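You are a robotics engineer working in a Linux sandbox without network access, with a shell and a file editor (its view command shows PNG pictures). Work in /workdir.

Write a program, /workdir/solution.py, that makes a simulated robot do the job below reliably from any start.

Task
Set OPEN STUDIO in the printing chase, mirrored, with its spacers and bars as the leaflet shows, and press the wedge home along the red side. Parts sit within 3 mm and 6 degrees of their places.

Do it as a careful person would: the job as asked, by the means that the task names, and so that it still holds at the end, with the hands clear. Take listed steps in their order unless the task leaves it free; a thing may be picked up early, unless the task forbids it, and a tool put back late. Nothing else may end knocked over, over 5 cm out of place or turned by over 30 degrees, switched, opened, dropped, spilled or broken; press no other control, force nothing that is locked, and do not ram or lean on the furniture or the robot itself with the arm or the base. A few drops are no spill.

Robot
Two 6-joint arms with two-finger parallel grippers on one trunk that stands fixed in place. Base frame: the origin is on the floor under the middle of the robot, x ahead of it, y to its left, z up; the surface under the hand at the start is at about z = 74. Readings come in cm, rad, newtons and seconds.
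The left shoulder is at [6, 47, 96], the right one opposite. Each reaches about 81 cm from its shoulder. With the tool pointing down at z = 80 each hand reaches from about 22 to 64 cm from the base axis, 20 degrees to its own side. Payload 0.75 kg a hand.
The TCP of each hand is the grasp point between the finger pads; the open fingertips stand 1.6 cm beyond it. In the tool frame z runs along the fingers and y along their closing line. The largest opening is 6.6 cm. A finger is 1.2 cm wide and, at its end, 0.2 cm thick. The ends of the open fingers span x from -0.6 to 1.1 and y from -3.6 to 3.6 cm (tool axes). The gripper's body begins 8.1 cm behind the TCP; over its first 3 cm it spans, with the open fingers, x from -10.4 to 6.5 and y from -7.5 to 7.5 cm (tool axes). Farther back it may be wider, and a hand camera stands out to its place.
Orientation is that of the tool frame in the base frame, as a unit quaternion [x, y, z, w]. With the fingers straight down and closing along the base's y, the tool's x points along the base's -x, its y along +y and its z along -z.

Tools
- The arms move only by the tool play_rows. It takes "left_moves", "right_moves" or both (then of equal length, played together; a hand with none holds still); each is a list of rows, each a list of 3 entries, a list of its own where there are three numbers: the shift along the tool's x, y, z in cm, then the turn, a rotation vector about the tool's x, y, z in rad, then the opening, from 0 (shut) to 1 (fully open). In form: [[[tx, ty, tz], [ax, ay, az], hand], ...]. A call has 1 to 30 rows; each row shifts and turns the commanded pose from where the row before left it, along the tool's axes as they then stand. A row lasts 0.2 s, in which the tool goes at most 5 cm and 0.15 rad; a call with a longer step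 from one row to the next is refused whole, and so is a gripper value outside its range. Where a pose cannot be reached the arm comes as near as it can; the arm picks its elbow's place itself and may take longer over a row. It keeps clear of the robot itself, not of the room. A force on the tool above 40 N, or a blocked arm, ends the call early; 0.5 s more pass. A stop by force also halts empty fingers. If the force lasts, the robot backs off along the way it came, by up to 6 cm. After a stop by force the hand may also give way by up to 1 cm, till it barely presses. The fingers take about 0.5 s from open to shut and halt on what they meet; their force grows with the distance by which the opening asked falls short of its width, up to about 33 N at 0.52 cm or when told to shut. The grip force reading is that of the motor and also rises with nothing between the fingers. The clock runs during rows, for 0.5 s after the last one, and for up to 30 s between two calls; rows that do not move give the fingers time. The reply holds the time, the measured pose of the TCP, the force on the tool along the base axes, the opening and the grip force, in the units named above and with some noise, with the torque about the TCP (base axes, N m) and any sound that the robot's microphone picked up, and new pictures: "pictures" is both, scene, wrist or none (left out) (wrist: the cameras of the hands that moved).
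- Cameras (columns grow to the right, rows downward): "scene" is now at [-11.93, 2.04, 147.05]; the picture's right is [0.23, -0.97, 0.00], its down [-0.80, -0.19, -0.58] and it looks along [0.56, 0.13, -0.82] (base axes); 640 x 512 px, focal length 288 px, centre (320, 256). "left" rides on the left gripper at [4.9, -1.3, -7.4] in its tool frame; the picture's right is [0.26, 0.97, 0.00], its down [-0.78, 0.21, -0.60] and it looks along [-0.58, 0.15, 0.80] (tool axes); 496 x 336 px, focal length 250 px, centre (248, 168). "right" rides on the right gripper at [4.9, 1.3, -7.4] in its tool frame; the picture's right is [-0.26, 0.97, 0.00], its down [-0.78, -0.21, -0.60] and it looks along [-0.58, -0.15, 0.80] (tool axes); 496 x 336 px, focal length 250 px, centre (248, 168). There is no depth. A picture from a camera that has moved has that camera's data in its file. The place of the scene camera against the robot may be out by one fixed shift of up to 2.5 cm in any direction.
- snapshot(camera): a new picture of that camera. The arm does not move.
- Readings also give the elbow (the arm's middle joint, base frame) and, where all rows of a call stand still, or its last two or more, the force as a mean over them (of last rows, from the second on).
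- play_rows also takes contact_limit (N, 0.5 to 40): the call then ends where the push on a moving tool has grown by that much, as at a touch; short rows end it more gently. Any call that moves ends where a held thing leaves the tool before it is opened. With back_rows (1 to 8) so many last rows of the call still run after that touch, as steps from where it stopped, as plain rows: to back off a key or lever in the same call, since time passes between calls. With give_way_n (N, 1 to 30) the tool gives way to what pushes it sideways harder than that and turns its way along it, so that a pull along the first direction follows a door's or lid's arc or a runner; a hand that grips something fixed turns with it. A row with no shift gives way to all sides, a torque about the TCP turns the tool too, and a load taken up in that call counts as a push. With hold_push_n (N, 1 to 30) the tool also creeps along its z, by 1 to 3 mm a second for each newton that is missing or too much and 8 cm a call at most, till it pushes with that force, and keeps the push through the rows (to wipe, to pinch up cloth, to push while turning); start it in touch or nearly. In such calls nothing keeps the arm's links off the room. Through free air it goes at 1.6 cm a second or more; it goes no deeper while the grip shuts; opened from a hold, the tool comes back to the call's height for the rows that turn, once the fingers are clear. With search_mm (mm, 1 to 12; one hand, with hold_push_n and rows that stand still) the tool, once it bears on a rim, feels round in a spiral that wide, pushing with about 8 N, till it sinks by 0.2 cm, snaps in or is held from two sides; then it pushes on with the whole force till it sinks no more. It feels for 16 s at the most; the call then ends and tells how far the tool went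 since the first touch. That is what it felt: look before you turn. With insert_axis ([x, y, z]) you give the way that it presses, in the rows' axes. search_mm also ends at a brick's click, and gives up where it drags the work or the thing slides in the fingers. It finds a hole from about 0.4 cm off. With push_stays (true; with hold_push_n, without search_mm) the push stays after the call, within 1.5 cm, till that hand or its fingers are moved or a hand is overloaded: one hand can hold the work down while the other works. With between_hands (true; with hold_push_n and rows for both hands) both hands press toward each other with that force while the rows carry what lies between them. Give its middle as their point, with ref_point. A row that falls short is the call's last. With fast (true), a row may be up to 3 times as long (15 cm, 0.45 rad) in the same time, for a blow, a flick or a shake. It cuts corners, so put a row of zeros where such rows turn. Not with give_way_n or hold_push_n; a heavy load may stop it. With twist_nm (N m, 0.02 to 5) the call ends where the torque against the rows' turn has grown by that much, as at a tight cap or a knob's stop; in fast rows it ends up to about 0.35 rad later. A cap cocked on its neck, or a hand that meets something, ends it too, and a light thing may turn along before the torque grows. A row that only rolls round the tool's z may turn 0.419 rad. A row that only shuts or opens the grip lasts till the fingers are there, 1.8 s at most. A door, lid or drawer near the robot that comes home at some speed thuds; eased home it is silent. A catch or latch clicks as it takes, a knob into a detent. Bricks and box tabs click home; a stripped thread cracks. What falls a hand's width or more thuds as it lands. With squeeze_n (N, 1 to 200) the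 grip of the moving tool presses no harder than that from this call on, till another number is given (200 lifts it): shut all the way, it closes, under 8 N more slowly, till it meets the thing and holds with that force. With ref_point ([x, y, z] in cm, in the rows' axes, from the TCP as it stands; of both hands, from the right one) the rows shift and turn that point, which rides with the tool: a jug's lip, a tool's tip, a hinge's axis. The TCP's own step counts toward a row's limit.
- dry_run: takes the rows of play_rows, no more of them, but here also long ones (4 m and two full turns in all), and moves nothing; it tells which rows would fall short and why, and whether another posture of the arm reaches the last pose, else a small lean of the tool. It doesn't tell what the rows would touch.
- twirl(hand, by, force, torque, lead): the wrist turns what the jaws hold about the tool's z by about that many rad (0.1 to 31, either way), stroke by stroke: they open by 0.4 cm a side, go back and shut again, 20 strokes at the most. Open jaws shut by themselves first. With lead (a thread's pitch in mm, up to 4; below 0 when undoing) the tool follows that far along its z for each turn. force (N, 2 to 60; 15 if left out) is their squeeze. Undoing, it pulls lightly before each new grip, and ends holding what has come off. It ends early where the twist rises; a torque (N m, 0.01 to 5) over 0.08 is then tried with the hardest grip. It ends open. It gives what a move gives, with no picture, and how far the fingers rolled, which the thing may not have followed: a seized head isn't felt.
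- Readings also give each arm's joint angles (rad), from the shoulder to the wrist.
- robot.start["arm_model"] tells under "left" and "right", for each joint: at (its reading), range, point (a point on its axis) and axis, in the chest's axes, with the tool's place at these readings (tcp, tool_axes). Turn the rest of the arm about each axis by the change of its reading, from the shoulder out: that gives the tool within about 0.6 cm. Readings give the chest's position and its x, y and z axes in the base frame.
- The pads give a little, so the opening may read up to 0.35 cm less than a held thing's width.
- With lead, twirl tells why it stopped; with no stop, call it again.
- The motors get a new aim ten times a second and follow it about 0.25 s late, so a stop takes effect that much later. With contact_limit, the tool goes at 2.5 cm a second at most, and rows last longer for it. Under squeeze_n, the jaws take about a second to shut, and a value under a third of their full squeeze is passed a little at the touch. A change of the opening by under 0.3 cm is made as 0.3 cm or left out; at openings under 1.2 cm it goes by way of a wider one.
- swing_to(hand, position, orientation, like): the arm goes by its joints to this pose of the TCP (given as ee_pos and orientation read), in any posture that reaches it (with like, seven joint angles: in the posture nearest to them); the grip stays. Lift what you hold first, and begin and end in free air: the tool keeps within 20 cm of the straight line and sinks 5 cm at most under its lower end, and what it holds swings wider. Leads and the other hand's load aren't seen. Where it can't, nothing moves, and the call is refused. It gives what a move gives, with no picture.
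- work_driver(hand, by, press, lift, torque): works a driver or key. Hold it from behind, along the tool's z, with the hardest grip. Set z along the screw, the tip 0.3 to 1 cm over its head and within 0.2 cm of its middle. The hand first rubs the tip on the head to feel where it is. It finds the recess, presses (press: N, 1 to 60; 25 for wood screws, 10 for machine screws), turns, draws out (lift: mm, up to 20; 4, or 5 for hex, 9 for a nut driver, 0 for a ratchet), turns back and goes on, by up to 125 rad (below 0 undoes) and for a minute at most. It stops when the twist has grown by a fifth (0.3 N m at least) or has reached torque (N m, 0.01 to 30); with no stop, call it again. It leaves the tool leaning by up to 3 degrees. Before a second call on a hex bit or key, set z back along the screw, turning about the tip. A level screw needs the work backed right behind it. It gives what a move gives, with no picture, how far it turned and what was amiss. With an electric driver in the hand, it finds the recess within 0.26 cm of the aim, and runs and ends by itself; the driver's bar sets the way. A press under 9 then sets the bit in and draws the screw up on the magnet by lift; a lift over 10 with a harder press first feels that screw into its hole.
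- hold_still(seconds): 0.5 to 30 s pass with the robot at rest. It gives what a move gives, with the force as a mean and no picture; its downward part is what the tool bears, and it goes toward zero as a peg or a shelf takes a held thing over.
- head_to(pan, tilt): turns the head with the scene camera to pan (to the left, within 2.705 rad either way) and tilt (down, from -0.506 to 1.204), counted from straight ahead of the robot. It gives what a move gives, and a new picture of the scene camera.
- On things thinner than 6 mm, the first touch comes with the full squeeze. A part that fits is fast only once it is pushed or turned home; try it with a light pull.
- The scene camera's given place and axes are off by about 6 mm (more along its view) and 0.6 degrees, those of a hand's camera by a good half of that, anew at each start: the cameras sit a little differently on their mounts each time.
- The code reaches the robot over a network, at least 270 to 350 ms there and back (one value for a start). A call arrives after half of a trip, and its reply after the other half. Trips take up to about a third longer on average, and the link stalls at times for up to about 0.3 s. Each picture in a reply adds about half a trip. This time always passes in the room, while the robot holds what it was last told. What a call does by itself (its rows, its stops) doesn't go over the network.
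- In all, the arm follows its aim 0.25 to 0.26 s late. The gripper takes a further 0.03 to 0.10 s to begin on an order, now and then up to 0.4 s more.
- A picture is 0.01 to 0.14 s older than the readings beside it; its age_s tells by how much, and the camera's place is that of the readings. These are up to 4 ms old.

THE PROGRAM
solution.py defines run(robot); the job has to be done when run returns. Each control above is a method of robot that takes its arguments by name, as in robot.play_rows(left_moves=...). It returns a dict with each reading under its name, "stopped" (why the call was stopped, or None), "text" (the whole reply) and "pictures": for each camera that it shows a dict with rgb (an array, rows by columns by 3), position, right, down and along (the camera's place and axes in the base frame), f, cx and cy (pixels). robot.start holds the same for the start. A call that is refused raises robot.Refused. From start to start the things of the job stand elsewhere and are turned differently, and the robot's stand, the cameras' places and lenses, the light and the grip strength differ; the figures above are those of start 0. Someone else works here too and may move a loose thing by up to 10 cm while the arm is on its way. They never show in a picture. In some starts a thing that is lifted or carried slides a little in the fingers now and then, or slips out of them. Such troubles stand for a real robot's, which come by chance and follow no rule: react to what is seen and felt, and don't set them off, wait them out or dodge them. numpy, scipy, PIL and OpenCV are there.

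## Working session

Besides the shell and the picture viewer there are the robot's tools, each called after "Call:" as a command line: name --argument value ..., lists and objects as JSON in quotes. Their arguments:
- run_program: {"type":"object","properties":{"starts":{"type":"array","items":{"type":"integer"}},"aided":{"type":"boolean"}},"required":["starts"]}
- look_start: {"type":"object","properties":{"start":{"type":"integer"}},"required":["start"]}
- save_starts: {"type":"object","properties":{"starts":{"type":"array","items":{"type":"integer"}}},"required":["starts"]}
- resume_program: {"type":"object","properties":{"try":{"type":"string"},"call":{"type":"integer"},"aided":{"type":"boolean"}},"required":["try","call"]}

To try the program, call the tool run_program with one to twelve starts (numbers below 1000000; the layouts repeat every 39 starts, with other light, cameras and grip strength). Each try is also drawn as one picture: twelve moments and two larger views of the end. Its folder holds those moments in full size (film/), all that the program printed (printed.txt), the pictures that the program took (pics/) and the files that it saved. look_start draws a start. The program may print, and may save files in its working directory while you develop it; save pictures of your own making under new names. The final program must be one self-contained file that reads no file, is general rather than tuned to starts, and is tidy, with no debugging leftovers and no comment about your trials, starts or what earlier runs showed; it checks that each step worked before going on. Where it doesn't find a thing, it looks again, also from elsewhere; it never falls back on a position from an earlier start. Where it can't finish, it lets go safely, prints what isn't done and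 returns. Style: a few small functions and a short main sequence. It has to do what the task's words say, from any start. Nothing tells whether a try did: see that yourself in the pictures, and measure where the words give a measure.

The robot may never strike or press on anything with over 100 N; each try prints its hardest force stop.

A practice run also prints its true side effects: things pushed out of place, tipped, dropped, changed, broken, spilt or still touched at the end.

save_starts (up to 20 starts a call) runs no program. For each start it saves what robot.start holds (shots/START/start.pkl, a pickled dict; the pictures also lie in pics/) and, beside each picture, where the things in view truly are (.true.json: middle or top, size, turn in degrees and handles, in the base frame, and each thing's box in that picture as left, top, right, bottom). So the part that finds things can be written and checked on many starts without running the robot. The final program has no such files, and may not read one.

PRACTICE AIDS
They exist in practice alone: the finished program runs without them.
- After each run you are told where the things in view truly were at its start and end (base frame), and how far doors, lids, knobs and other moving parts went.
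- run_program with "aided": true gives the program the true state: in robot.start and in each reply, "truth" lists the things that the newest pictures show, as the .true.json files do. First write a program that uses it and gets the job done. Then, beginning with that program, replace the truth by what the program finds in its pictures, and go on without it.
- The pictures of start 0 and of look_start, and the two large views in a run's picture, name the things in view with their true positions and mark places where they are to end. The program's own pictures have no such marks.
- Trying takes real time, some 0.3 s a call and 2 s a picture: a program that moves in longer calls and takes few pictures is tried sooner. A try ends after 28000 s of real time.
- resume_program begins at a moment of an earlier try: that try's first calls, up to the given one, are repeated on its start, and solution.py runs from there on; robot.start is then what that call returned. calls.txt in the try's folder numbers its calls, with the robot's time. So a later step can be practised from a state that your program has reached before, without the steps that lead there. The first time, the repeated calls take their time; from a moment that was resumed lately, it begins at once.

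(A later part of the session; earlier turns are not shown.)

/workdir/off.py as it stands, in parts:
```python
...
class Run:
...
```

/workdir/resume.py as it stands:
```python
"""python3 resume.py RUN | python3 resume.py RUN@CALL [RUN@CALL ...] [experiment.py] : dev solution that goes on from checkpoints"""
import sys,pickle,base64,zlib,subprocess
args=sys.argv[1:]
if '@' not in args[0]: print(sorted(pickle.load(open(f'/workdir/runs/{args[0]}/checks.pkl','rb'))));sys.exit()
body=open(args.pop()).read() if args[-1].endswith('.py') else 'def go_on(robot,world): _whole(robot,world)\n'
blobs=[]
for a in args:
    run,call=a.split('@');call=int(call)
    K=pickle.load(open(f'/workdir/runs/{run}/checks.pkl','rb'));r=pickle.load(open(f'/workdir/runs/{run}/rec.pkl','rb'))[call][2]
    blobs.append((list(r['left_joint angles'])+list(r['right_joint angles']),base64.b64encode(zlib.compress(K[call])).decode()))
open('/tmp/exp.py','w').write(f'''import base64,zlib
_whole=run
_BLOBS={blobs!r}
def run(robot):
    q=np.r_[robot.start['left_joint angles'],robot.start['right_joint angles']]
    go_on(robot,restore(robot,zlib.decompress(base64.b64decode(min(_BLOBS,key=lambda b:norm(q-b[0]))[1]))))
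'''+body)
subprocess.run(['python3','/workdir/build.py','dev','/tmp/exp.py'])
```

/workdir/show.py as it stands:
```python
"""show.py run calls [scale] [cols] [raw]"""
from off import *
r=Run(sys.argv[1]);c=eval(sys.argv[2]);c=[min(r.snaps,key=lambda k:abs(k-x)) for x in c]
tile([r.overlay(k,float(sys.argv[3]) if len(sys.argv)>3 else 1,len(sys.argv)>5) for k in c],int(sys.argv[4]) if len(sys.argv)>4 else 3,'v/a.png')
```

View /workdir/v/a.png

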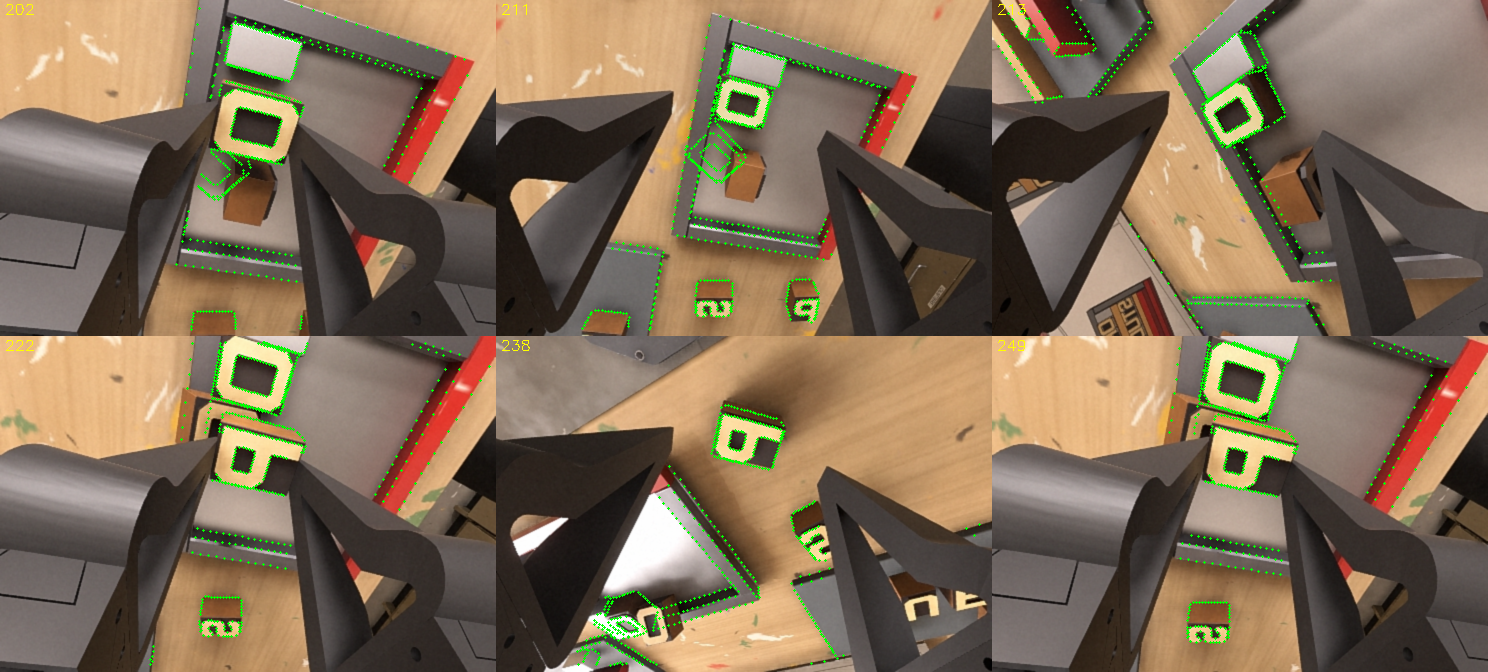

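```bash
cd /workdir && export OMP_NUM_THREADS=1 && python3 - <<'E'
from off import *
r=Run('052_start213');print([k for k in r.snaps if 460<k<600])
r=Run('052_start225');print([k for k in r.snaps if 200<k<452])
E
python3 resume.py 052_start213 | tail -2; python3 resume.py 052_start225 | tail -2; grep -n ' S#4\|!' runs/052_start213/log.txt | awk -F'[: ]+' '$2>=462 && $2<=595' | grep -v absorb | cut -c1-170
```

```text
[465, 467, 472, 474, 476, 490, 496, 498, 500, 503, 505, 508, 510, 512, 514, 516, 518, 520, 522, 524, 536, 542, 544, 546, 548, 550, 552, 561, 567, 570, 572, 575, 577, 589, 595, 597]
[207, 210, 213, 215, 217, 219, 221, 223, 226, 228, 231, 233, 240, 246, 248, 256, 262, 264, 270, 276, 278, 285, 291, 293, 301, 307, 309, 316, 322, 324, 330, 336, 339, 345, 351, 356, 367, 373, 378, 380, 383, 385, 395, 401, 404, 406, 409, 416, 418, 424, 426, 434, 436, 448, 450]
[131, 143, 171, 201, 225, 260, 288, 303, 318, 329, 342, 344, 365, 380, 408, 434, 447, 463, 467, 472, 474, 496, 498, 503, 505, 508, 510, 512, 514, 522, 542, 544, 550, 567, 570, 575, 595, 613, 629, 644]
[105, 119, 144, 172, 192, 205, 210, 213, 215, 217, 219, 221, 231, 246, 262, 276, 291, 307, 322, 336, 351, 373, 378, 383, 401, 404, 406, 424]
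1492: 462 !inject S#4 (2.99,0.19,5.12 y-11.0 t3.5)
1493: 462 !trouble injected 
1494: 462 !dropped S#4 (37.33,0.97,79.94 y-100.9 t3.2)
1519: 465 track S#4 [s0.20 n50 (37.71,0.95,75.53 y-98.5 t7.3)] -0.43 0.75
1550: 467 track S#4 [s0.87 n45 (32.40,3.01,75.89 y63.7 t107.7)] 0.94 1.00
1569: 467 !stage S#4 (32.40,3.02,75.90 y63.5 t107.6) right 42.24 (36.32,-10.19,75.80 y63.3 t90.0)
1584: 472 track S#4 [s0.57 n59 (32.33,3.04,75.94 y63.8 t107.0)] 0.58 0.62
1588: 472 !trouble the S is not where it was 
1604: 474 track S#4 [s0.65 n33 (32.88,2.72,76.32 y66.8 t89.4)] 0.82 0.62
1618: 474 !stage S#4 (32.54,2.71,77.15 y67.3 t88.0) right 1.73 (32.82,-10.19,75.56 y-157.9 t11.5)
1632: 476 track S#4 [s0.66 n36 (32.87,2.90,76.29 y64.2 t90.5)] 0.80 1.00
1635: 486 take S#4 2.20 2.08 (0.02,0.09,2.28 y89.7 t120.1)
1636: 490 load S#4 [s0.60 n23 (32.89,-10.22,79.69 y-158.7 t16.1)] [-0.59 -0.02 -0.27  0.03  0.08 -0.02]
1666: 496 track S#4 [s0.30 n50 (33.49,-10.40,75.12 y-155.3 t7.6)] -0.34 0.38
1669: 498 track S#4 [s0.19 n111 (33.24,-9.66,75.14 y-159.0 t3.0)] -0.76 1.00
1670: 498 !trouble the S is not where it was 
1679: 500 track S#4 [s0.17 n58 (33.18,-9.72,75.17 y-159.1 t0.7)] -0.77 1.00
1738: 503 track S#4 [s0.63 n81 (31.46,-8.90,76.97 y-108.4 t116.5)] 0.75 1.00
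1739: 503 !stage S#4 (31.47,-8.89,76.95 y-108.4 t116.5) right 41.99 (36.32,-10.19,75.20 y-153.4 t90.0)
1745: 505 track S#4 [s0.45 n47 (32.07,-8.78,76.12 y-108.6 t112.8)] 0.25 1.00
1748: 505 !trouble the S is not where it was 
1766: 508 track S#4 [s0.66 n41 (31.82,-8.43,77.70 y-109.3 t113.6)] 0.83 1.00
1785: 508 !stage S#4 (31.63,-8.40,78.19 y-107.4 t112.9) right 42.01 (36.32,-10.19,75.20 y-152.4 t90.0)
1801: 510 track S#4 [s0.33 n65 (32.71,-8.47,75.63 y-114.9 t116.1)] 0.42 1.00
1808: 510 !trouble the S is not where it was 
1820: 512 track S#4 [s0.80 n40 (31.56,-8.36,78.56 y-106.0 t111.4)] 0.90 1.00
1844: 512 !stage S#4 (31.54,-8.37,78.54 y-106.1 t111.5) right 42.01 (36.32,-10.19,75.20 y-151.1 t90.0)
1860: 514 track S#4 [s0.34 n77 (31.57,-8.36,78.69 y-105.8 t111.7)] 0.15 1.00
1867: 514 !trouble the S is not where it was 
1940: 518 track S#4 [s0.66 n67 (32.35,-8.69,76.06 y84.9 t84.4)] 0.83 1.00
1959: 520 track S#4 [s0.73 n44 (32.47,-8.66,75.94 y75.3 t81.8)] 0.84 1.00
2005: 522 track S#4 [s0.92 n63 (32.81,-8.83,75.32 y-52.0 t89.1)] 0.91 1.00
2019: 522 !stage S#4 (32.81,-8.86,75.33 y-55.4 t89.4) right 1.94 (32.82,-10.19,75.45 y110.8 t11.5)
2025: 524 track S#4 [s0.70 n51 (32.84,-8.80,75.19 y-56.6 t89.6)] 0.85 1.00
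2032: 532 take S#4 3.40 3.30 (0.31,-0.06,1.80 y-179.5 t119.4)
2033: 536 load S#4 [s0.77 n48 (33.14,-10.41,78.97 y111.6 t27.7)] [ 0.22 -0.   -0.04 -0.01  0.28 -0.01]
2066: 544 track S#4 [s0.41 n113 (33.07,-10.68,75.23 y106.3 t0.3)] -0.78 1.00
2067: 544 !trouble the S is not where it was 
2088: 546 track S#4 [s0.48 n59 (33.03,-10.74,75.24 y107.2 t4.3)] -0.53 1.00
2127: 548 track S#4 [s0.13 n69 (32.43,-10.70,77.17 y18.5 t90.1)] 0.03 1.00
2133: 550 track S#4 [s0.76 n38 (32.89,-10.71,76.06 y39.0 t93.3)] 0.88 1.00
2156: 550 !stage S#4 (32.77,-10.70,76.10 y34.5 t92.7) right 1.06 (32.82,-10.19,75.45 y107.8 t11.5)
2158: 552 track S#4 [s0.94 n46 (33.20,-10.76,75.48 y42.9 t93.8)] 0.97 1.00
2162: 557 take S#4 3.40 3.36 (0.09,-0.19,1.82 y-178.8 t120.0)
2163: 561 load S#4 [s0.83 n46 (32.68,-10.36,78.88 y107.6 t11.4)] [ 0.08 -0.01 -0.03  0.    0.   -0.  ]
2186: 567 track S#4 [s0.20 n47 (33.09,-10.35,75.09 y103.7 t3.1)] -0.58 0.38
2189: 570 track S#4 [s0.34 n115 (32.86,-9.85,75.58 y102.4 t2.7)] -0.90 1.00
2190: 570 !trouble the S is not where it was 
2199: 572 track S#4 [s0.40 n59 (32.86,-9.88,75.44 y103.2 t5.8)] -0.63 1.00
2240: 575 track S#4 [s0.57 n58 (32.82,-9.73,75.86 y-74.2 t162.3)] 0.78 1.00
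2253: 575 !stage S#4 (32.72,-9.70,75.70 y-74.1 t161.2) right 42.54 (36.32,-10.19,75.99 y-120.3 t101.5)
2257: 577 track S#4 [s0.85 n65 (32.95,-9.64,75.23 y-76.2 t162.9)] 0.86 1.00
2268: 585 take S#4 2.20 2.11 (0.23,-0.09,1.90 y-89.9 t30.3)
2269: 589 load S#4 [s0.37 n33 (36.21,-10.11,79.61 y-118.1 t103.8)] [-0.22  0.04 -0.09 -0.04  0.03  0.  ]
2282: 595 !earlier bar#17 0 [ 0.61 -0.13  0.03  0.02 -0.   -0.01]
2283: 595 !stage bar#17 (38.57,3.40,75.24 y89.7 t0.8) None 1000 None
2284: 595 !drag bar#17 (38.57,3.40,75.24 y89.7 t0.8) [-1.76 -1.77  0.  ]
```

```bash
cd /workdir && export OMP_NUM_THREADS=1 && python3 show.py 052_start213 "[467,472,476,490,498,503,522,524,536,544,552,561,570,577,589]" 0.75 4
```

```text
(no output)
```

View /workdir/v/a.png

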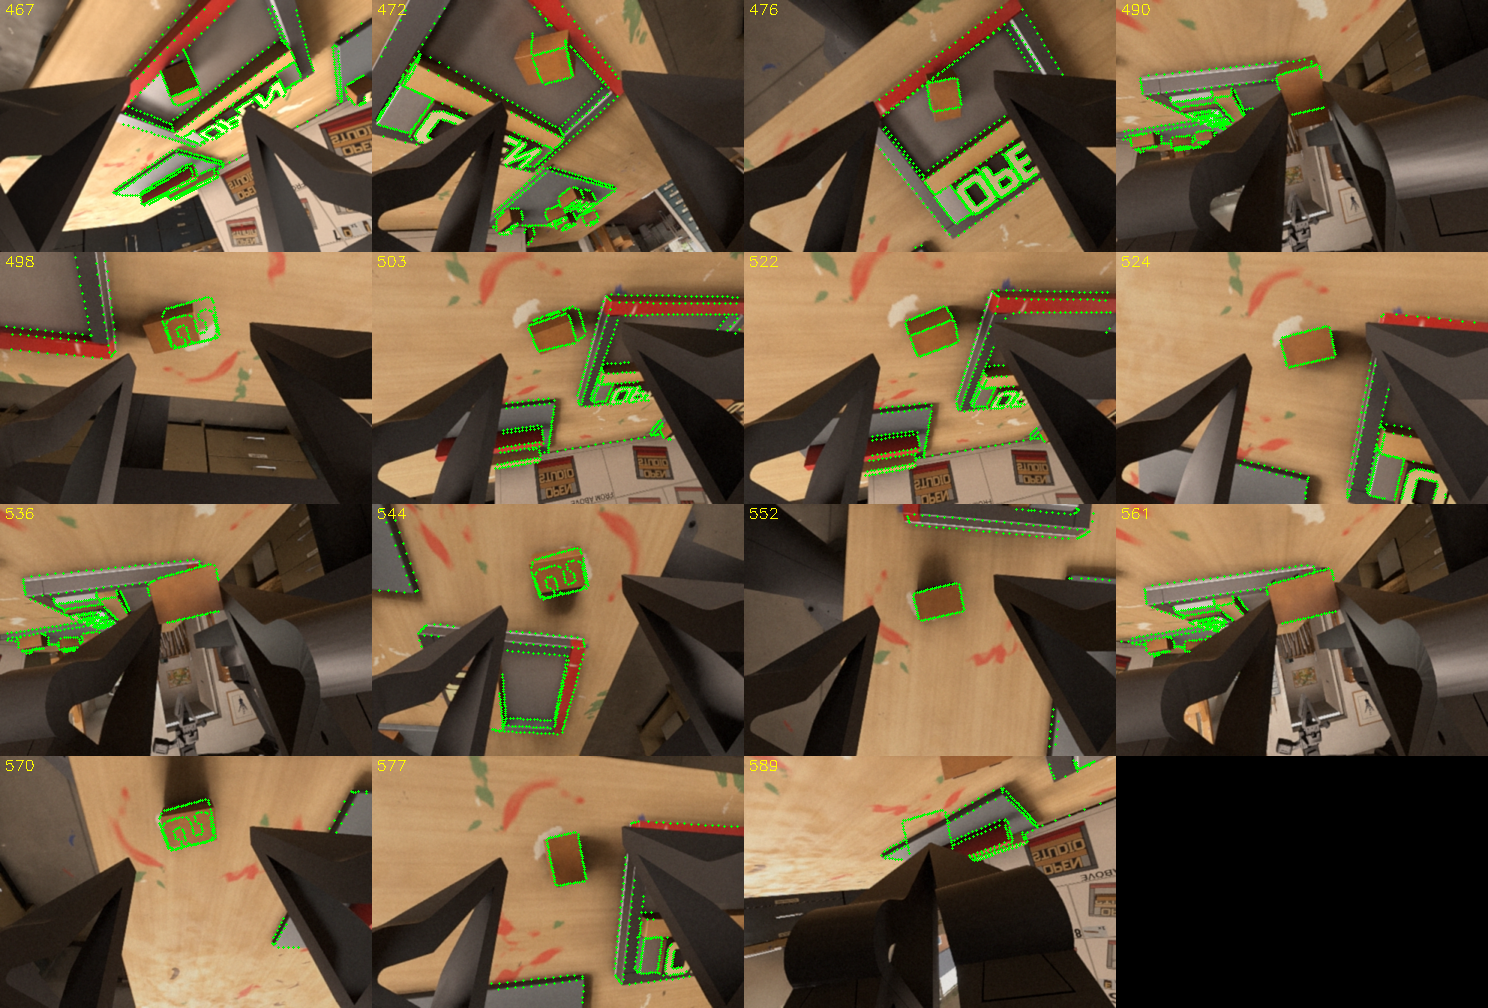

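```bash
cd /workdir && cat src/p3_vision.py
```

```text
# ---------------------------------------------------------------- fitting shapes to a picture

@dataclass
class Match:
    pose: np.ndarray
    score: float            # share of the visible edges that the picture bears out
    count: int              # edge points in view
    weight: np.ndarray      # information matrix of a twist of the pose
    pull: np.ndarray        # gradient that goes with it


class Picture:
    """A hand camera's picture, with the camera's pose and the pixels that the fingers leave clear."""

    def __init__(self, data, pose):
        self.pose, self.focal = pose, data["f"]
        self.centre = np.array([data["cx"], data["cy"]]) - 0.5
        self.image = cv2.GaussianBlur(np.float32(data["rgb"]), (0, 0), 0.6)
        self.log = np.log(self.image + 20)
        self.clear = np.zeros(self.image.shape[:2], np.float32)
        self.clear[3:-3, 3:-3] = 1
        self.colours, self.slopes = {"light": self.log[..., 0].copy()}, {}

    @property
    def eye(self):
        return self.pose[:3, 3]

    def project(self, points):
        local = (points - self.eye) @ self.pose[:3, :3]
        return local[..., :2] / np.maximum(local[..., 2:], 0.2) * self.focal + self.centre

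    def sample(self, layer, pixels):
        flat = np.float32(np.clip(pixels, -9, 9999))[(None,) * (3 - pixels.ndim)]
        values = cv2.remap(layer, flat, None, cv2.INTER_LINEAR) if flat.size else np.zeros(0)
        return values.reshape(pixels.shape[:-1] + layer.shape[2:])

    def mask_fingers(self, hand_pose, width):
        """Take the pixels that the fingers cover out of the clear ones."""
        knuckle = [(x, y, z) for x, z in ((-2, -4), (2.0, -3.8), (2.4, -4.4), (2.7, -7)) for y in (0.6, 2.9)]
        for part in (finger_section(0) + finger_section(8), knuckle):
            for points in both_fingers(part, width):
                hull = cv2.convexHull(np.int32(np.round(self.project(apply(hand_pose, points)))))
                cv2.fillConvexPoly(self.clear, hull, 0)
        self.clear = cv2.erode(self.clear, np.ones((7, 7)))

    def table_shades(self):
        """The log colours at those points of the table's near part that are in view."""
        points = grid(range(22, 48), range(-36, 46), (TABLE,))
        return self.sample(self.log, self.project(points[self.sees(points, Solids([]))]))

    def sort_colours(self, table):
        """Rate each pixel for the colours of the things, against the log colour of the table."""
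        red, green, blue = np.moveaxis(self.log - table, -1, 0)

        def ramp(value, low, high):
            return np.float32(np.clip((value - low) / (high - low), 0, 1))
        reddish, grey = ramp(red - green, 0.15, 0.4), ramp(blue - red, 0.1, 0.4) * ramp(red - green, 0.15, 0)
        self.colours |= {"red": reddish, "grey": grey, "frame": grey + 2 * reddish,
                         "steel": 1.3 * ramp(blue, -0.45, 0.65) * ramp(blue - red, 0.05, 0.3),
                         "paper": ramp(blue - red, 0, 0.3),
                         "wood": ramp(red, -0.7, 0.3) * ramp(blue - red, 0.3, 0.1) * ramp(red - green, 0.35, 0.2),
                         "brown": ramp(red - green, 0.07, 0.15) * ramp(red - green, 0.45, 0.3) * ramp(red, -0.9, -0.5),
                         "dark": ramp(red, -0.25, -0.55) * ramp(red - green, 0.45, 0.3)}

    def slope(self, colour, blur):
        """Gradient of a colour's layer, scaled so that a step of one gives one."""
        if (colour, blur) not in self.slopes:
            soft = cv2.GaussianBlur(self.colours[colour], (0, 0), blur)
            self.slopes[colour, blur] = np.dstack(np.gradient(soft)[::-1]) * 2.5 * np.hypot(blur, 1)
        return self.slopes[colour, blur]

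    def sees(self, points, solids):
        """Which points lie in the clear part of the picture with none of the solids in front."""
        seen = self.sample(self.clear, self.project(points)) > 0.99
        seen[seen] = ~solids.hide(self.eye, points[seen])
        return seen


def table_colour(shades):
    """The log colour of the bare wood, which is the warmest of the light shades that are not red."""
    shades = np.vstack(shades + [np.log([[220, 180, 130], [50, 50, 50]] * 10)])
    light = shades[(shades[:, 0] - shades[:, 1] < 0.45) & (shades[:, 0] >= np.median(shades[:, 0]))]
    warmth = light[:, 0] - light[:, 2]
    return np.median(light[warmth > np.percentile(warmth, 85) - 0.1], 0)


class Solids:
    """The boxes of some shapes at their poses, for tests of sight and of clearance."""

    def __init__(self, placed):
        boxes = [(inv(pose), box) for shape, pose in placed for box in shape.boxes]
        self.frames = np.array([frame for frame, _ in boxes]).reshape(-1, 4, 4)
        self.low, self.high = np.array([box for _, box in boxes]).reshape(-1, 2, 1, 3).swapaxes(0, 1)

    def hide(self, eye, points):
        """Which of the points a box hides from the eye."""
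        origin = apply(self.frames, eye[None])
        rays = apply(self.frames, points) - origin + 1e-9
        a, b = (self.low + 0.03 - origin) / rays, (self.high - 0.03 - origin) / rays
        enter, leave = np.minimum(a, b).max(2), np.maximum(a, b).min(2)
        return ((enter < leave) & (enter < 1) & (leave > 0)).any(0)

    def distance(self, points):
        """Distance of each point from the nearest box; below zero inside one."""
        local = apply(self.frames, points)
        beyond = np.maximum(self.low - local, local - self.high)
        return (norm(np.maximum(beyond, 0), axis=2) + np.minimum(beyond.max(2), 0)).min(0, initial=99)


def edge_points(picture, shape, pose, others, spacing=4):
    """Visible points on a shape's edges, in its own frame, with their edges' directions and tones."""
    sight = apply(inv(pose), picture.eye) - shape.start
    left, right = (sight * shape.left).sum(1), (sight * shape.right).sum(1)
    tone = shape.tone * (right < 0)
    if shape.colour_at(pose) in LIT:
        tone = 1.0 * (shape.left @ pose[2, :3] > 0.7) - (shape.right @ pose[2, :3] > 0.7)
    used = (left > np.maximum(right, 0)) & ((shape.tone >= 0) | (right < 0) | (tone != 0))
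    start, span, tone = shape.start[used], (shape.end - shape.start)[used], tone[used]
    length = norm(picture.project(apply(pose, start + span)) - picture.project(apply(pose, start)), axis=1)
    counts = np.where(length > 3, np.clip((length - 2) // spacing, 1, 24), 0).astype(int)
    edge = np.repeat(np.arange(len(counts)), counts)
    along = (np.arange(len(edge)) - (np.cumsum(counts) - counts)[edge] + 1) / (counts[edge] + 1)
    points = start[edge] + along[:, None] * span[edge]
    seen = picture.sees(apply(pose, points), Solids(others + [(shape, pose)]))
    return points[seen], span[edge][seen], tone[edge][seen]


def edge_pixels(picture, pose, points, spans):
    """Pixels of edge points, and unit normals there that point to the left of the edges."""
    pixels = picture.project(apply(pose, points))
    along = picture.project(apply(pose, points + 0.01 * spans)) - pixels
    return pixels, along[:, ::-1] * (1, -1) / (norm(along, axis=1, keepdims=True) + 1e-9)


def edge_offsets(picture, pixels, normals, tones, reach):
    """Distance along each normal to the likeliest sharp edge in the picture, and that edge's strength."""
    steps = np.arange(-reach - 3.5, reach + 3.6, 0.5)
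    line = pixels[:, None] + steps[:, None] * normals[:, None]
    aside = (normals[:, ::-1] * (1.2, -1.2))[:, None]
    profile = sum(picture.sample(picture.image, line + k * aside) for k in (-1, 0, 1)) / 3
    change = profile[:, 2:] - profile[:, :-2]
    slope = norm(change, axis=2) * (change.sum(2) * tones[:, None] >= 0)
    before, peak, after = slope[:, 4:-6], slope[:, 5:-5], slope[:, 6:-4]
    sharpness = peak - np.minimum(slope[:, :-10], slope[:, 10:])
    strength = np.minimum(sharpness / (norm(profile[:, 6:-6], axis=2) + 40) / 0.06, 1)
    strength *= (peak > before) & (peak >= after) & (strength > 0.25)
    offset = (steps[6:-6] + 0.25 * (before - after) / np.minimum(before - 2 * peak + after, -1e-6)) * (strength > 0)
    best = np.arange(len(pixels)), (strength * np.exp(-1.4 * (offset / reach) ** 2)).argmax(1)
    return offset[best], strength[best]


def edge_jacobian(picture, pose, points, normals):
    """Shift of each edge point along its normal, in pixels, for a twist of the pose."""
    arms = points @ pose[:3, :3].T
    local = (arms + pose[:3, 3] - picture.eye) @ picture.pose[:3, :3]
    slope = np.c_[normals, -(normals * local[:, :2]).sum(1) / local[:, 2]] * picture.focal / local[:, 2:]
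    slope = slope @ picture.pose[:3, :3].T
    return np.c_[slope, np.cross(arms, slope)]


def point_shares(spans):
    """Weights for edge points by which the short edges of a long thing have a say, too."""
    shares = 1 / np.sqrt((spans[:, None] == spans).all(2).sum(1))
    return shares / shares.sum()


def outline_rating(picture, shape, poses, points, spans, tones, blur):
    """How well the steps in a shape's colour follow its outline, for each of several poses."""
    normals = np.float32(edge_pixels(picture, poses[0], points, spans)[1] * tones[:, None])
    pixels = np.clip(picture.project(apply(poses, points)) + 0.5, 0, np.array(picture.clear.shape[::-1]) - 1)
    column, row = np.moveaxis(pixels.astype(int), -1, 0)
    steps = (picture.slope(shape.colour_at(poses[0]), blur)[row, column] * normals).sum(2)
    return np.where(picture.clear[row, column], np.tanh(steps / 0.45), 0.15) @ point_shares(spans)


def outline_points(picture, shape, pose, others):
    """Up to a hundred edge points at which the shape's colour steps."""
    points, spans, tones = edge_points(picture, shape, pose, others, 5)
    chosen = np.nonzero(tones)[0]
    chosen = chosen[::1 + len(chosen) // 100]
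    return points[chosen], spans[chosen], tones[chosen]


def coarse_search(picture, shape, guess, spread, others):
    """The pose, drawn with the given covariance, whose outline lies best on the picture's colours."""
    root, draws = np.linalg.cholesky(spread), np.zeros((1, 6))
    for scale, count in ((1.2, 900), (0.5, 40), (0.25, 30), (0.12, 30), (0.06, 20)):
        best = nudged(guess, root @ draws[0])
        points, spans, tones = outline_points(picture, shape, best, others)
        if len(points) < 6:
            break
        slopes = edge_jacobian(picture, best, points, edge_pixels(picture, best, points, spans)[1]) @ root
        blur = np.clip(2 ** np.round(np.log2(0.4 * scale * norm(slopes, axis=1).mean())), 1, 8)
        draws = np.r_[draws, np.repeat(draws, count, 0) + RANDOM.normal(0, scale, (count * len(draws), 6))]
        rating = outline_rating(picture, shape, nudged(guess, draws @ root.T), points, spans, tones, blur)
        draws = draws[np.argsort(0.004 * (draws ** 2).sum(1) - rating)[:10]]
    return nudged(guess, root @ draws[0])


def fit(picture, shape, guess, spread, others=(), search=True, start=None):
    """Fit a shape's edges to the picture, from a guess of its pose with the given covariance.

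    A seventh unknown takes up how far blur makes the bright side of each edge swell.
    """
    others, prior = list(others), np.diag([0, 0, 0, 0, 0, 0, 0.3 ** -2])
    prior[:6, :6] = inv(spread)
    pose = coarse_search(picture, shape, guess, spread, others) if search else guess if start is None else start
    for reach in (3, 3, 2, 2):
        points, spans, tones = edge_points(picture, shape, pose, others)
        if len(points) < 8:
            return Match(guess, 0.0, len(points), np.zeros((6, 6)), np.zeros(6))
        pixels, normals = edge_pixels(picture, pose, points, spans)
        offsets, strengths = edge_offsets(picture, pixels, normals, tones * (shape.colour_at(pose) == "light"), reach)
        slopes = np.c_[edge_jacobian(picture, pose, points, normals), tones]
        away, rest = np.r_[twist_between(guess, pose), 0], offsets
        for _ in range(4):
            trust = strengths / (1 + (rest / (0.3 * reach)) ** 2) * 4 / (1 + len(points) / 60)
            weight = slopes.T @ (slopes * trust[:, None])
            step = np.linalg.solve(weight + prior, slopes.T @ (trust * offsets) - prior @ away)
            rest = offsets - slopes @ step
        pose = nudged(pose, step[:6])
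    score = point_shares(spans) @ (np.minimum(2 * strengths, 1) * np.exp(-(rest / 1.1) ** 4))
    weight = weight[:6, :6] - np.outer(weight[6, :6], weight[6, :6]) / (weight[6, 6] + prior[6, 6])
    return Match(pose, score, len(points), weight, slopes[:, :6].T @ (trust * rest))


def glyph_likeness(picture, shape, pose, others=()):
    """Correlation of a letter's face with the picture; None if it is no letter or too little of the face shows."""
    if shape.glyph is None:
        return None
    rows, columns = shape.glyph.shape
    cells = grid(np.arange(rows) - (rows - 1) / 2, np.arange(columns) - (columns - 1) / 2)[:, ::-1] * PIXEL
    points, sight = apply(pose, np.c_[cells, np.full(len(cells), FACE)]), picture.eye - pose[:3, 3]
    seen = picture.sees(points, Solids(others))
    if seen.mean() < 0.55 or sight @ pose[:3, 2] < 0.4 * norm(sight):
        return None
    shades = picture.sample(picture.image, picture.project(points[seen]))[:, 0]
    return np.corrcoef(shades + RANDOM.normal(0, 2, len(shades)), shape.glyph.ravel()[seen])[0, 1]


def colour_likeness(picture, shape, pose, others=()):
    """How much of its colour a thing's visible surface has; fairly much if too little of it shows."""
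    steps = (-0.7, -0.35, 0, 0.35, 0.7)
    faces = np.vstack([np.roll(grid(steps, steps, (-1, 1)), k, 1) for k in range(3)])
    colour = {"light": "dark", "frame": "red"}.get(shape.colour_at(pose), shape.colour_at(pose))
    if colour in LIT:
        faces = faces[np.trunc(faces) @ pose[2, :3] > 0.5]
    if shape.colour == "frame":
        faces = grid(steps, (-0.92,), (1,))
    points = apply(pose, faces[(faces[:, 2] < 1) | (shape.glyph is None)] * shape.half)
    points = points[picture.sees(points, Solids(list(others) + [(shape, pose)]))]
    if len(points) < 3 or colour == "paper":
        return 0.7
    return min(picture.sample(picture.colours[colour], picture.project(points)).mean() / 0.45, 1)


def belief(picture, shape, match, others):
    """How well a match is borne out by the edges, the glyph and the colour together, from 0 to 1."""
    outline = outline_points(picture, shape, match.pose, list(others))
    if match.count < 12 or len(outline[0]) < 4:
        return 0.0
    likeness = glyph_likeness(picture, shape, match.pose, others)
    if likeness is not None:
        return min(match.score + 0.15, 2 * likeness - 0.85)
    contrast = min(outline_rating(picture, shape, match.pose[None], *outline, 1)[0] / 0.75, 1)
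    colour = colour_likeness(picture, shape, match.pose, others)
    return min((match.score + contrast) * (colour + 1) / 4, 0.6 + match.count / 80)


# ---------------------------------------------------------------- spotting things anywhere in a picture

def top_views(picture, layer, centre, reach, cell, angles):
    """A level square round the centre as seen from above, turned by each angle, with its frame."""
    size = int(2 * reach / cell)
    camera = np.array([[picture.focal, 0, picture.centre[0]], [0, picture.focal, picture.centre[1]], Z])
    for angle in angles:
        frame = shift(centre) @ turn(Z, angle) @ shift(-reach, -reach, 0)
        warp = camera @ (inv(picture.pose) @ frame)[:3, [0, 1, 3]] * (cell, cell, 1)
        yield frame, cv2.warpPerspective(layer, warp, (size, size), flags=cv2.INTER_LINEAR | cv2.WARP_INVERSE_MAP)


def peaks(rating, least, count=12):
    rows, columns = np.nonzero((rating > least) & (rating == cv2.dilate(rating, np.ones((5, 5)))))
    best = np.argsort(-rating[rows, columns])[:count]
    return zip(rating[rows, columns][best], np.c_[columns, rows][best])


def best_apart(spots, apart, count):
    """The best of the spots (rating, kind, pose), no two of them close together."""
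    kept = []
    for spot in sorted(spots, key=lambda spot: -spot[0]):
        if len(kept) < count and all(norm(spot[2][:2, 3] - other[2][:2, 3]) > apart for other in kept):
            kept.append(spot)
    return kept


def spot_letters(picture, centre, reach):
    """Likely upright letters, by the correlation of their faces with top views."""
    spots, layer = [], np.dstack([picture.image[..., 0], picture.colours["dark"] * picture.clear, picture.clear])
    level = (*centre[:2], TABLE + MAT_HEIGHT / 2 + 2 * FACE)
    for frame, view in top_views(picture, layer, level, reach, PIXEL, rad(np.arange(0, 180, 10))):
        dark, clear = (cv2.blur(view[..., k], (15, 21), anchor=(0, 0)) for k in (1, 2))
        shades, gate = view[..., 0].copy(), (dark > 0.08) & (dark < 0.8) & (clear > 0.85)
        for kind in LETTER_WIDTH:
            glyph = SHAPES[kind].glyph
            for flip in range(2 // len(SHAPES[kind].alike)):
                rating = cv2.matchTemplate(shades, np.rot90(glyph, 2 * flip).copy(), cv2.TM_CCOEFF_NORMED)
                for value, cell in peaks(rating * gate[:len(rating), :rating.shape[1]], 0.5):
                    middle = (cell + (np.array(glyph.shape[::-1]) - 1) / 2) * PIXEL
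                    spots.append((value, kind, frame @ shift(*middle, -FACE) @ turn(Z, np.pi * flip)))
    return best_apart(spots, 1.8, 18)


def spot_boxes(picture, kind, rest, centre, reach):
    """Likely places of a box-like thing that rests in a given way, by the steps in its colour round its top."""
    shape, spots = SHAPES[kind], []
    half = np.abs(rest[:3, :3]) @ shape.half
    cell, colour = max(0.17, half[:2].max() / 24), shape.colour_at(rest)
    a, b = np.round(half[:2] / cell).astype(int)
    level = (*centre[:2], TABLE + 2 * half[2] + (MAT_HEIGHT / 2 if shape.radius < 8 else 0))
    layer = np.dstack([picture.colours[colour], picture.clear])
    layer = cv2.GaussianBlur(layer, (0, 0), max(0.3, 0.6 * cell * picture.focal / norm(picture.eye - level)))
    slack = np.ones((2 * int((0.35 if colour in LIT else 0.75) / cell) + 1,) * 2)
    for frame, view in top_views(picture, layer, level, reach, cell, rad(np.arange(0, 180, 5 if a + b > 24 else 10))):
        clear, rating = view[..., 1] > 0.9, 0
        for axis, window, offset in ((0, (2 * a - 1, 1), b), (1, (1, 2 * b - 1), a)):
            for sign in (1, -1):
                steps = np.where(clear, np.tanh(sign * np.gradient(view[..., 0], axis=axis) / 0.18), 0.2)
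                rating += np.roll(cv2.dilate(cv2.blur(steps, window), slack), sign * offset, axis) / 4
        filling = cv2.blur(np.where(clear, view[..., 0], 0.25), (2 * a - 1, 2 * b - 1))
        rating = cv2.GaussianBlur(np.float32(rating * np.minimum(filling / 0.5, 1)), (0, 0), len(slack) / 3)
        spots += [(value, kind, frame @ shift(*(spot * cell), -half[2]) @ rest) for value, spot in peaks(rating, 0.25)]
    elsewhere = best_apart(spots, 8, 3)[1:] if kind == "chase" else []      # a board with the wedge looks like it
    return best_apart(spots, 1.0, 3 if shape.radius > 8 else 6) + elsewhere


def spotting_spread(picture, shape, pose):
    """Covariance of a pose that comes from a top view: sure across the line of sight only."""
    sight, spread = pose[:3, 3] - picture.eye, np.zeros((6, 6))
    loose = 0.3 if shape.colour == "grey" else 1
    spread[:3, :3] = np.diag([1, 1, loose ** 4]) * (0.1 + 0.045 * shape.radius) ** 2
    spread[:3, :3] += np.outer(sight, sight) * (0.025 * loose) ** 2
    angles = np.minimum(0.5 / np.maximum(np.roll(shape.half, 1), np.roll(shape.half, 2)), 0.2)
    squeeze = np.diag([loose, loose, 0.6]) @ pose[:3, :3] * angles
    spread[3:, 3:] = squeeze @ squeeze.T
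    return spread


def readings(kind, pose):
    """The kinds and poses that a thing could be mistaken for."""
    shape = SHAPES[kind]
    if shape.glyph is not None and pose[2, 2] > 0.7:
        return [(other, pose @ flip) for other in LETTER_WIDTH
                for flip in (UPRIGHT, HALF_TURN)[:2 // len(SHAPES[other].alike)]]
    if kind == "wedge" and abs(pose[2, 2]) > 0.7:
        return [(kind, pose), (kind, pose @ turn(X, np.pi))]
    if kind == "spacer" and abs(pose[2, 1]) > 0.7:      # a lying one looks so when half of it is hidden
        top = shift(0.8 * Y * np.sign(pose[2, 1]))
        return [(kind, pose @ top @ roll @ inv(top)) for roll in [UPRIGHT] + QUARTER_TURNS]
    if kind in ("chase", "wedge") or shape.glyph is not None:
        return [(kind, pose), (kind, pose @ turn(np.eye(3)[np.abs(pose[2, :3]).argmax()], np.pi))]
    return [(kind, pose)]


def recognise(picture, kind, pose, others, search=True):
    """Fit the likeliest readings of a spot; gives the belief, kind and match of the best one."""
    def likeness(kind, pose):
        return glyph_likeness(picture, SHAPES[kind], pose, others)
    shape, results = SHAPES[kind], []
    spread = spotting_spread(picture, shape, pose)
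    if search:
        pose = fit(picture, shape, pose, spread, others).pose
    choices = readings(kind, pose)
    search = len(choices) > 1 and kind in ("chase", "spacer")
    if kind in LETTER_WIDTH:
        choices = sorted(choices, key=lambda choice: -(likeness(*choice) or 0))[:3]
    for kind, pose in choices:
        match = fit(picture, SHAPES[kind], pose, spread, others, search)
        results.append((belief(picture, SHAPES[kind], match, others), kind, match))
    return max(results, key=lambda result: result[0] + 2 * (likeness(result[1], result[2].pose) or 0.9))
```

```bash
cd /workdir && for d in runs/0{3,4,5}*; do [ -f $d/log.txt ] && grep -H -B2 '!dropped' $d/log.txt | grep -v inject | awk -v d=$d '/!dropped/{print}' ; done | grep -v '^runs/052' | sed 's/runs\///; s/\/log.txt//' | cut -c1-110; echo; grep -h -c 'left the tool' runs/0{3,4,5}*/log.txt | sort | uniq -c; grep -H 'does not sit' runs/04*/log.txt runs/050*/log.txt | sed 's/runs\///; s/\/log.txt//' | cut -c1-120
```

```text
030_start11: 615 !dropped bar#18 (64.49,-16.21,79.85 y87.4 t13.3)
036_start29: 317 !dropped bar#18 (60.35,-16.20,79.07 y90.0 t0.3)
041_start23: 325 !dropped bar#18 (45.07,-5.86,79.69 y90.1 t0.7)
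041_start38: 564 !dropped wedge#18 (41.59,-25.56,78.47 y0.8 t100.9)
042_start11: 260 !dropped spacer#20 (50.65,-7.97,79.13 y97.0 t3.3)
042_start36: 607 !dropped bar#18 (61.49,-19.81,79.06 y78.7 t8.6)
043_start39: 575 !dropped wedge#19 (48.21,-12.59,80.99 y89.9 t0.2)
043_start39: 591 !dropped wedge#19 (45.03,-15.33,79.48 y-96.4 t90.0)
044_start110: 601 !dropped wedge#21 (35.15,-17.01,78.94 y-36.7 t85.5)
044_start79: 664 !dropped wedge#19 (31.63,14.28,79.83 y-90.5 t7.6)
045_start111: 677 !dropped wedge#20 (30.34,-15.86,79.36 y35.1 t0.7)
045_start116: 297 !dropped bar#16 (49.76,-15.56,79.49 y90.6 t0.3)
045_start140: 310 !dropped bar#18 (44.78,-5.72,80.53 y89.1 t0.6)
046_start111: 111 !dropped wedge#18 (40.12,-27.05,78.89 y92.1 t108.5)
046_start150: 154 !dropped wedge#19 (30.14,-17.12,80.21 y-38.9 t50.2)

    128 0
      2 1
     15 2
      1 4
041_start0: 219 !trouble the N does not sit in the fingers as it should
042_start16: 654 !trouble the wedge does not sit in the fingers as it should
042_start35: 429 !trouble the I does not sit in the fingers as it should
043_start39: 209 !trouble the N does not sit in the fingers as it should 
044_start111: 439 !trouble the I does not sit in the fingers as it should 
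046_start118: 160 !trouble the wedge does not sit in the fingers as it should 
047_start187: 529 !trouble the I does not sit in the fingers as it should 
```

```bash
cd /workdir && grep '!' runs/052_start211/log.txt | grep -v 'resync\|examine' | cut -c1-150 | awk '!($2=="!earlier" && $3==last){print} {last=$3}' | head -90
```

```text
 215 !trouble not found: bar 
 404 !trouble not found: bar 
 525 !chase (58.20,6.82,74.79 y-91.7 t0.2) (41.20,6.82,74.79 y-91.7 t0.2)
 525 !stage P#5 (44.12,17.93,75.15 y178.9 t0.1) left 0.29 (43.20,20.82,75.25 y178.9 t0.0)
 547 !chase (58.21,6.69,74.79 y-91.7 t0.2) (41.20,6.82,74.79 y-91.7 t0.2)
 581 !chase (41.37,6.92,74.79 y-91.1 t0.2) (41.20,6.82,74.79 y-91.7 t0.2)
 597 !gauge spacer#21 1.63 1.80
 605 !gauge spacer#16 1.73 1.80
 635 !set spacer#16 right 3.75 [-0.42 -0.05  0.02 -0.   -0.   -0.  ] True true(-0.3,-0.1,0.0 y0 t0) ch[40.5, 7.7]-90
 658 !set O#4 left 0.86 [-0.22 -0.04  0.07  0.   -0.   -0.  ] True true(-0.1,-0.0,0.1 y0 t0) ch[40.5, 7.7]-90
 683 !set P#5 left 0.50 [-0.16 -0.08  0.06  0.   -0.   -0.  ] True true(-0.0,-0.0,0.1 y0 t0) ch[40.5, 7.7]-90
 683 !stage E#6 (62.04,24.48,75.98 y-90.9 t0.2) left 2.10 (43.20,20.82,75.25 y44.1 t0.0)
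 728 !set E#6 left 0.35 [-0.21 -0.15  0.07 -0.    0.    0.  ] True true(-0.1,-0.1,0.1 y0 t0) ch[40.5, 7.7]-90
 740 !inject N#12 (-3.98,3.86,5.02 y-0.4 t0.2)
 740 !trouble injected 
 740 !dropped N#12 (45.31,10.81,79.81 y-91.6 t0.3)
 764 !set N#12 left 1.50 [-0.14 -0.08  0.07  0.    0.   -0.  ] True true(-0.0,-0.0,0.1 y0 t0) ch[40.5, 7.7]-90
 764 !stage spacer#21 (47.95,-6.63,74.89 y-143.9 t89.9) right 2.90 (36.20,-7.18,75.11 y-13.7 t11.5)
 798 !gauge spacer#21 1.73 1.80
 829 !set spacer#21 left 2.88 [-0.18 -0.14  0.04  0.   -0.    0.  ] True true(-0.0,-0.0,0.0 y0 t0) ch[40.5, 7.7]-90
 862 !set bar#19 right 3.09 [ 0.04 -1.08  0.05  0.    0.   -0.01] True true(0.0,-1.0,0.0 y-1 t90) ch[40.5, 7.7]-90
 879 !pushed bar#19 [ 0.01 -0.09  0.   -0.   -0.    0.  ] True true(0.1,0.0,0.0 y0 t90) ch[40.5, 7.7]-90
 907 !set S#11 left 1.81 [-0.12 -0.53  0.06 -0.   -0.   -0.01] True true(-0.2,-0.5,0.1 y-1 t0) ch[40.6, 7.6]-90
 916 !trouble the left hand has met something 
 932 !inject T#9 (-1.38,5.17,5.40 y58.6 t0.5)
 932 !trouble injected 
 932 !dropped T#9 (46.66,8.17,80.20 y-32.3 t0.4)
 953 !earlier E#6 3 [-0.1  -0.09  0.08 -0.   -0.    0.  ]
 953 !stage T#9 (50.43,22.28,75.49 y45.4 t99.9) left 5.06 (43.20,20.82,75.56 y-45.2 t11.5)
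 957 !trouble the T is not where it was 
 957 !earlier E#6 3 [-0.1  -0.08  0.08 -0.   -0.    0.  ]
1152 !set T#6 left 2.27 [-0.21 -0.57  0.05 -0.    0.    0.01] True true(-0.2,-0.6,0.1 y1 t0) ch[40.7, 7.6]-90
1152 !earlier E#6 8 [-0.12 -0.12  0.08 -0.   -0.   -0.  ]
1182 !set U#8 left 1.35 [-0.11 -0.12  0.06 -0.    0.   -0.01] True true(-0.1,-0.2,0.1 y0 t0) ch[40.7, 7.6]-90
1182 !earlier E#6 8 [-0.09 -0.14  0.08 -0.   -0.   -0.01]
1216 !set D#14 left 1.35 [-0.1  -0.09  0.07 -0.   -0.   -0.  ] True true(-0.1,-0.1,0.1 y0 t0) ch[40.7, 7.6]-90
1216 !earlier E#6 8 [-0.12 -0.16  0.08 -0.   -0.   -0.01]
1216 !stage I#13 (71.89,33.63,75.15 y11.3 t0.1) left 4.60 (60.70,45.32,75.25 y101.3 t0.0)
1238 !earlier E#6 8 [-0.12 -0.16  0.08 -0.   -0.   -0.01]
1276 !set I#13 left 0.95 [ 0.16 -0.11  0.29  0.02  0.59 -0.05] False true(-2.1,-0.4,-0.5 y-9 t90) ch[40.9, 7.5]-90
1276 !earlier E#6 8 [-0.22 -0.31  0.08 -0.   -0.    0.  ]
1276 !earlier I#13 2 [ 0.16 -0.11  0.29  0.02  0.59 -0.05]
1280 !earlier E#6 8 [-0.19 -0.35  0.08 -0.   -0.    0.  ]
1280 !stage I#13 (40.49,12.16,75.01 y-36.8 t90.0) None 1000 None
1280 !stage N#12 (45.95,10.12,75.58 y88.4 t3.4) left 5.15 (43.20,20.82,75.25 y88.4 t0.0)
1305 !earlier E#6 8 [-0.21 -0.36  0.09 -0.   -0.    0.  ]
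1305 !stage I#13 (40.49,12.14,75.00 y18.2 t90.0) None 1000 None
1305 !stage E#22 (45.91,7.74,75.55 y-90.9 t0.0) left 5.50 (36.20,20.82,75.25 y89.1 t0.0)
1314 !trouble the left hand has met something 
1314 !earlier E#6 8 [-0.2  -0.38  0.09 -0.   -0.    0.  ]
1314 !stage I#13 (40.49,12.15,75.00 y15.9 t90.0) None 1000 None
1314 !stage E#22 (45.91,7.76,75.55 y-90.9 t0.0) left 6.01 (36.20,20.82,75.25 y-0.9 t0.0)
1334 !earlier E#6 8 [-0.23 -0.4   0.08 -0.   -0.    0.  ]
1334 !stage I#13 (40.50,12.11,75.01 y10.9 t90.0) None 1000 None
1334 !drag I#13 (40.50,12.11,75.01 y10.9 t90.0) [-1.58 -0.63  0.  ]
1351 !earlier E#6 8 [-0.24 -0.4   0.08 -0.   -0.    0.  ]
1351 !stage I#13 (38.77,11.09,75.14 y25.0 t88.2) left 3.38 (39.70,27.82,75.36 y-140.7 t11.5)
1373 !earlier E#6 8 [-0.24 -0.37  0.08 -0.   -0.    0.  ]
1410 !set I#13 left 1.50 [-0.19 -0.92  0.05 -0.   -0.    0.01] True true(-0.2,-0.9,0.1 y1 t0) ch[40.9, 7.5]-90
1410 !earlier E#6 8 [-0.29 -0.37  0.08 -0.   -0.    0.  ]
1437 !trouble the left hand has met something 
1447 !earlier E#6 8 [-0.32 -0.32  0.08 -0.   -0.    0.  ]
1447 !earlier spacer#21 0 [ 1.84  0.24  0.02 -0.    0.01 -0.02]
1460 !trouble the O cannot be set with this grip 
1468 !earlier spacer#16 0 [-2.3  -0.07  0.01 -0.    0.    0.01]
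1468 !earlier O#4 0 [-2.3  -0.08  0.07  0.    0.    0.01]
1468 !earlier P#5 0 [-2.32 -0.1   0.08  0.   -0.    0.01]
1468 !earlier E#6 8 [-2.61 -0.39  0.09 -0.   -0.    0.01]
1468 !earlier N#12 1 [-2.59 -0.43  0.1  -0.   -0.    0.  ]
1468 !earlier bar#19 0 [-2.19 -0.37  0.03  0.01  0.    0.02]
1468 !earlier S#11 3 [-2.23 -0.51  0.06 -0.    0.    0.01]
1470 !earlier spacer#16 0 [-2.27 -0.08  0.01 -0.    0.    0.01]
1470 !stage I#13 (39.04,7.90,75.96 y96.6 t2.3) left 2.29 (46.70,27.82,75.25 y6.6 t0.0)
1487 !stage U#6 (39.58,3.68,75.99 y-82.2 t9.4) left 2.35 (39.70,34.82,75.25 y52.7 t0.0)
1512 !stage D#9 (39.36,6.15,75.53 y-83.1 t0.0) left 0.99 (46.70,38.32,75.25 y-173.1 t0.0)
1532 !stage S#8 (40.16,-1.34,75.51 y88.8 t0.0) right 2.52 (39.70,-10.68,75.25 y133.8 t0.0)
1536 !trouble no room for the fingers beside the S 
1536 !stage S#8 (40.15,-1.36,75.52 y88.3 t0.0) right 3.23 (39.70,-10.68,75.25 y88.3 t0.0)
1550 !trouble the right hand has met something 
1550 !stage S#8 (40.14,-1.37,75.52 y88.3 t0.0) right 3.30 (39.70,-10.68,75.25 y-91.7 t0.0)
1563 !trouble the right hand has met something 
1563 !stage bar#19 (42.45,4.35,75.20 y-84.6 t0.6) left 2.34 (43.20,45.32,74.95 y5.4 t0.0)
1585 !stage spacer#21 (46.08,10.27,75.20 y-91.7 t0.1) left 4.57 (53.70,13.82,74.95 y178.3 t0.0)
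1604 !stage P#5 (45.89,3.15,75.56 y-91.1 t0.4) left 8.46 (57.20,45.32,75.25 y88.9 t0.0)
1607 !trouble the P is not where it was 
1607 !stage spacer#16 (45.75,-1.71,75.21 y-91.1 t0.1) left 7.95 (53.70,48.82,74.95 y-1.1 t0.0)
1617 !trouble the left hand has met something 
1617 !stage spacer#16 (45.75,-1.70,75.21 y-91.2 t0.1) left 7.96 (57.20,45.32,74.95 y-91.2 t0.0)
1624 !trouble the left hand has met something 
1624 !stage spacer#16 (45.75,-1.70,75.21 y-91.4 t0.1) left 7.86 (57.20,45.32,74.95 y88.6 t0.0)
```

```bash
cd /workdir && grep -v 'absorb\|track\|found\|unfit' runs/052_start211/log.txt | awk '($1>=879 && $1<=932) || ($1>=1238 && $1<=1280)' | cut -c1-170; grep -n 'bar\|spacer' src/p2_shapes.py; grep -h 'set bar.* t90' runs/04*/log.txt runs/05*/log.txt | wc -l; grep -c 'not found' runs/04*/log.txt runs/05*/log.txt | grep -v ':0'
```

```text
 879 !pushed bar#19 [ 0.01 -0.09  0.   -0.   -0.    0.  ] True true(0.1,0.0,0.0 y0 t90) ch[40.5, 7.7]-90
 884 settled 0.06
 886 settled 0.07
 887 take S#11 3.40 3.29 (0.29,0.03,1.95 y0.4 t172.2)
 892 load S#11 [s0.81 n112 (40.38,1.64,77.81 y-91.4 t0.9)] [-0.01  0.01  0.1   0.    0.01  0.  ]
 896 settled 0.09
 899 settled 0.05
 900 pushed (5.79,-1.11,0.87 y-0.2 t1.2) [-12.6, 15.6, 5.4]
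 901 eased (5.69,-1.15,0.87 y-0.2 t1.3) [7.0, -9.8, -2.5]
 907 !examine S#11 0.86 0.86 [ 0.04  0.02  0.08 -0.    0.02  0.  ]
 907 !set S#11 left 1.81 [-0.12 -0.53  0.06 -0.   -0.   -0.01] True true(-0.2,-0.5,0.1 y-1 t0) ch[40.6, 7.6]-90
 915 settled 0.40
 916 !trouble the left hand has met something 
 921 settled 0.05
 927 settled 0.14
 928 take T#9 3.40 3.29 (0.33,0.11,1.98 y-180.0 t179.7)
 932 !inject T#9 (-1.38,5.17,5.40 y58.6 t0.5)
 932 !trouble injected 
 932 !dropped T#9 (46.66,8.17,80.20 y-32.3 t0.4)
1238 !earlier E#6 8 [-0.12 -0.16  0.08 -0.   -0.   -0.01]
1241 settled 0.11
1247 settled 0.15
1248 take I#13 3.40 3.29 (0.54,0.16,2.01 y-0.2 t179.2)
1251 !resync [-0.   -0.02  0.06 -0.02 -0.03  0.01]
1253 load I#13 [s0.89 n73 (39.69,11.02,77.59 y-91.1 t20.0)] [-0.56  0.02  0.37  0.   -0.35  0.  ]
1255 load I#13 [s0.78 n71 (39.37,10.29,77.99 y-91.3 t0.8)] [-0.01  0.    0.02 -0.    0.    0.  ]
1261 settled 0.06
1267 settled 0.32
1268 pushed (-4.04,-1.44,0.49 y0.7 t1.0) [-8.4, 16.3, 11.3]
1269 pushed (-4.13,-1.20,0.12 y0.5 t1.0) [-10.1, 17.5, 14.2]
1270 eased (-4.09,-1.27,0.16 y0.2 t0.7) [0.5, 0.2, 4.8]
1276 !examine I#13 0.35 0.52 [ 0.79 -0.27  0.28  0.59 -0.03 -0.05]
1276 !set I#13 left 0.95 [ 0.16 -0.11  0.29  0.02  0.59 -0.05] False true(-2.1,-0.4,-0.5 y-9 t90) ch[40.9, 7.5]-90
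1276 !earlier E#6 8 [-0.22 -0.31  0.08 -0.   -0.    0.  ]
1276 !earlier I#13 2 [ 0.16 -0.11  0.29  0.02  0.59 -0.05]
1280 !earlier E#6 8 [-0.19 -0.35  0.08 -0.   -0.    0.  ]
1280 !stage I#13 (40.49,12.16,75.01 y-36.8 t90.0) None 1000 None
1280 !stage N#12 (45.95,10.12,75.58 y88.4 t3.4) left 5.15 (43.20,20.82,75.25 y88.4 t0.0)
99:    """A tall bar that tapers at its foot."""
135:    "spacer": Shape((1.8, 3.4, 1.7), "steel", alike=rolls(Y, 2)),
136:    "bar": Shape((13.6, 1.7, 1.7), "wood", alike=rolls(X, 4)),
140:    "bar board": Shape((17, 15, MAT_HEIGHT), "grey"),
3
runs/040_start37/log.txt:24
runs/052_start211/log.txt:2
```

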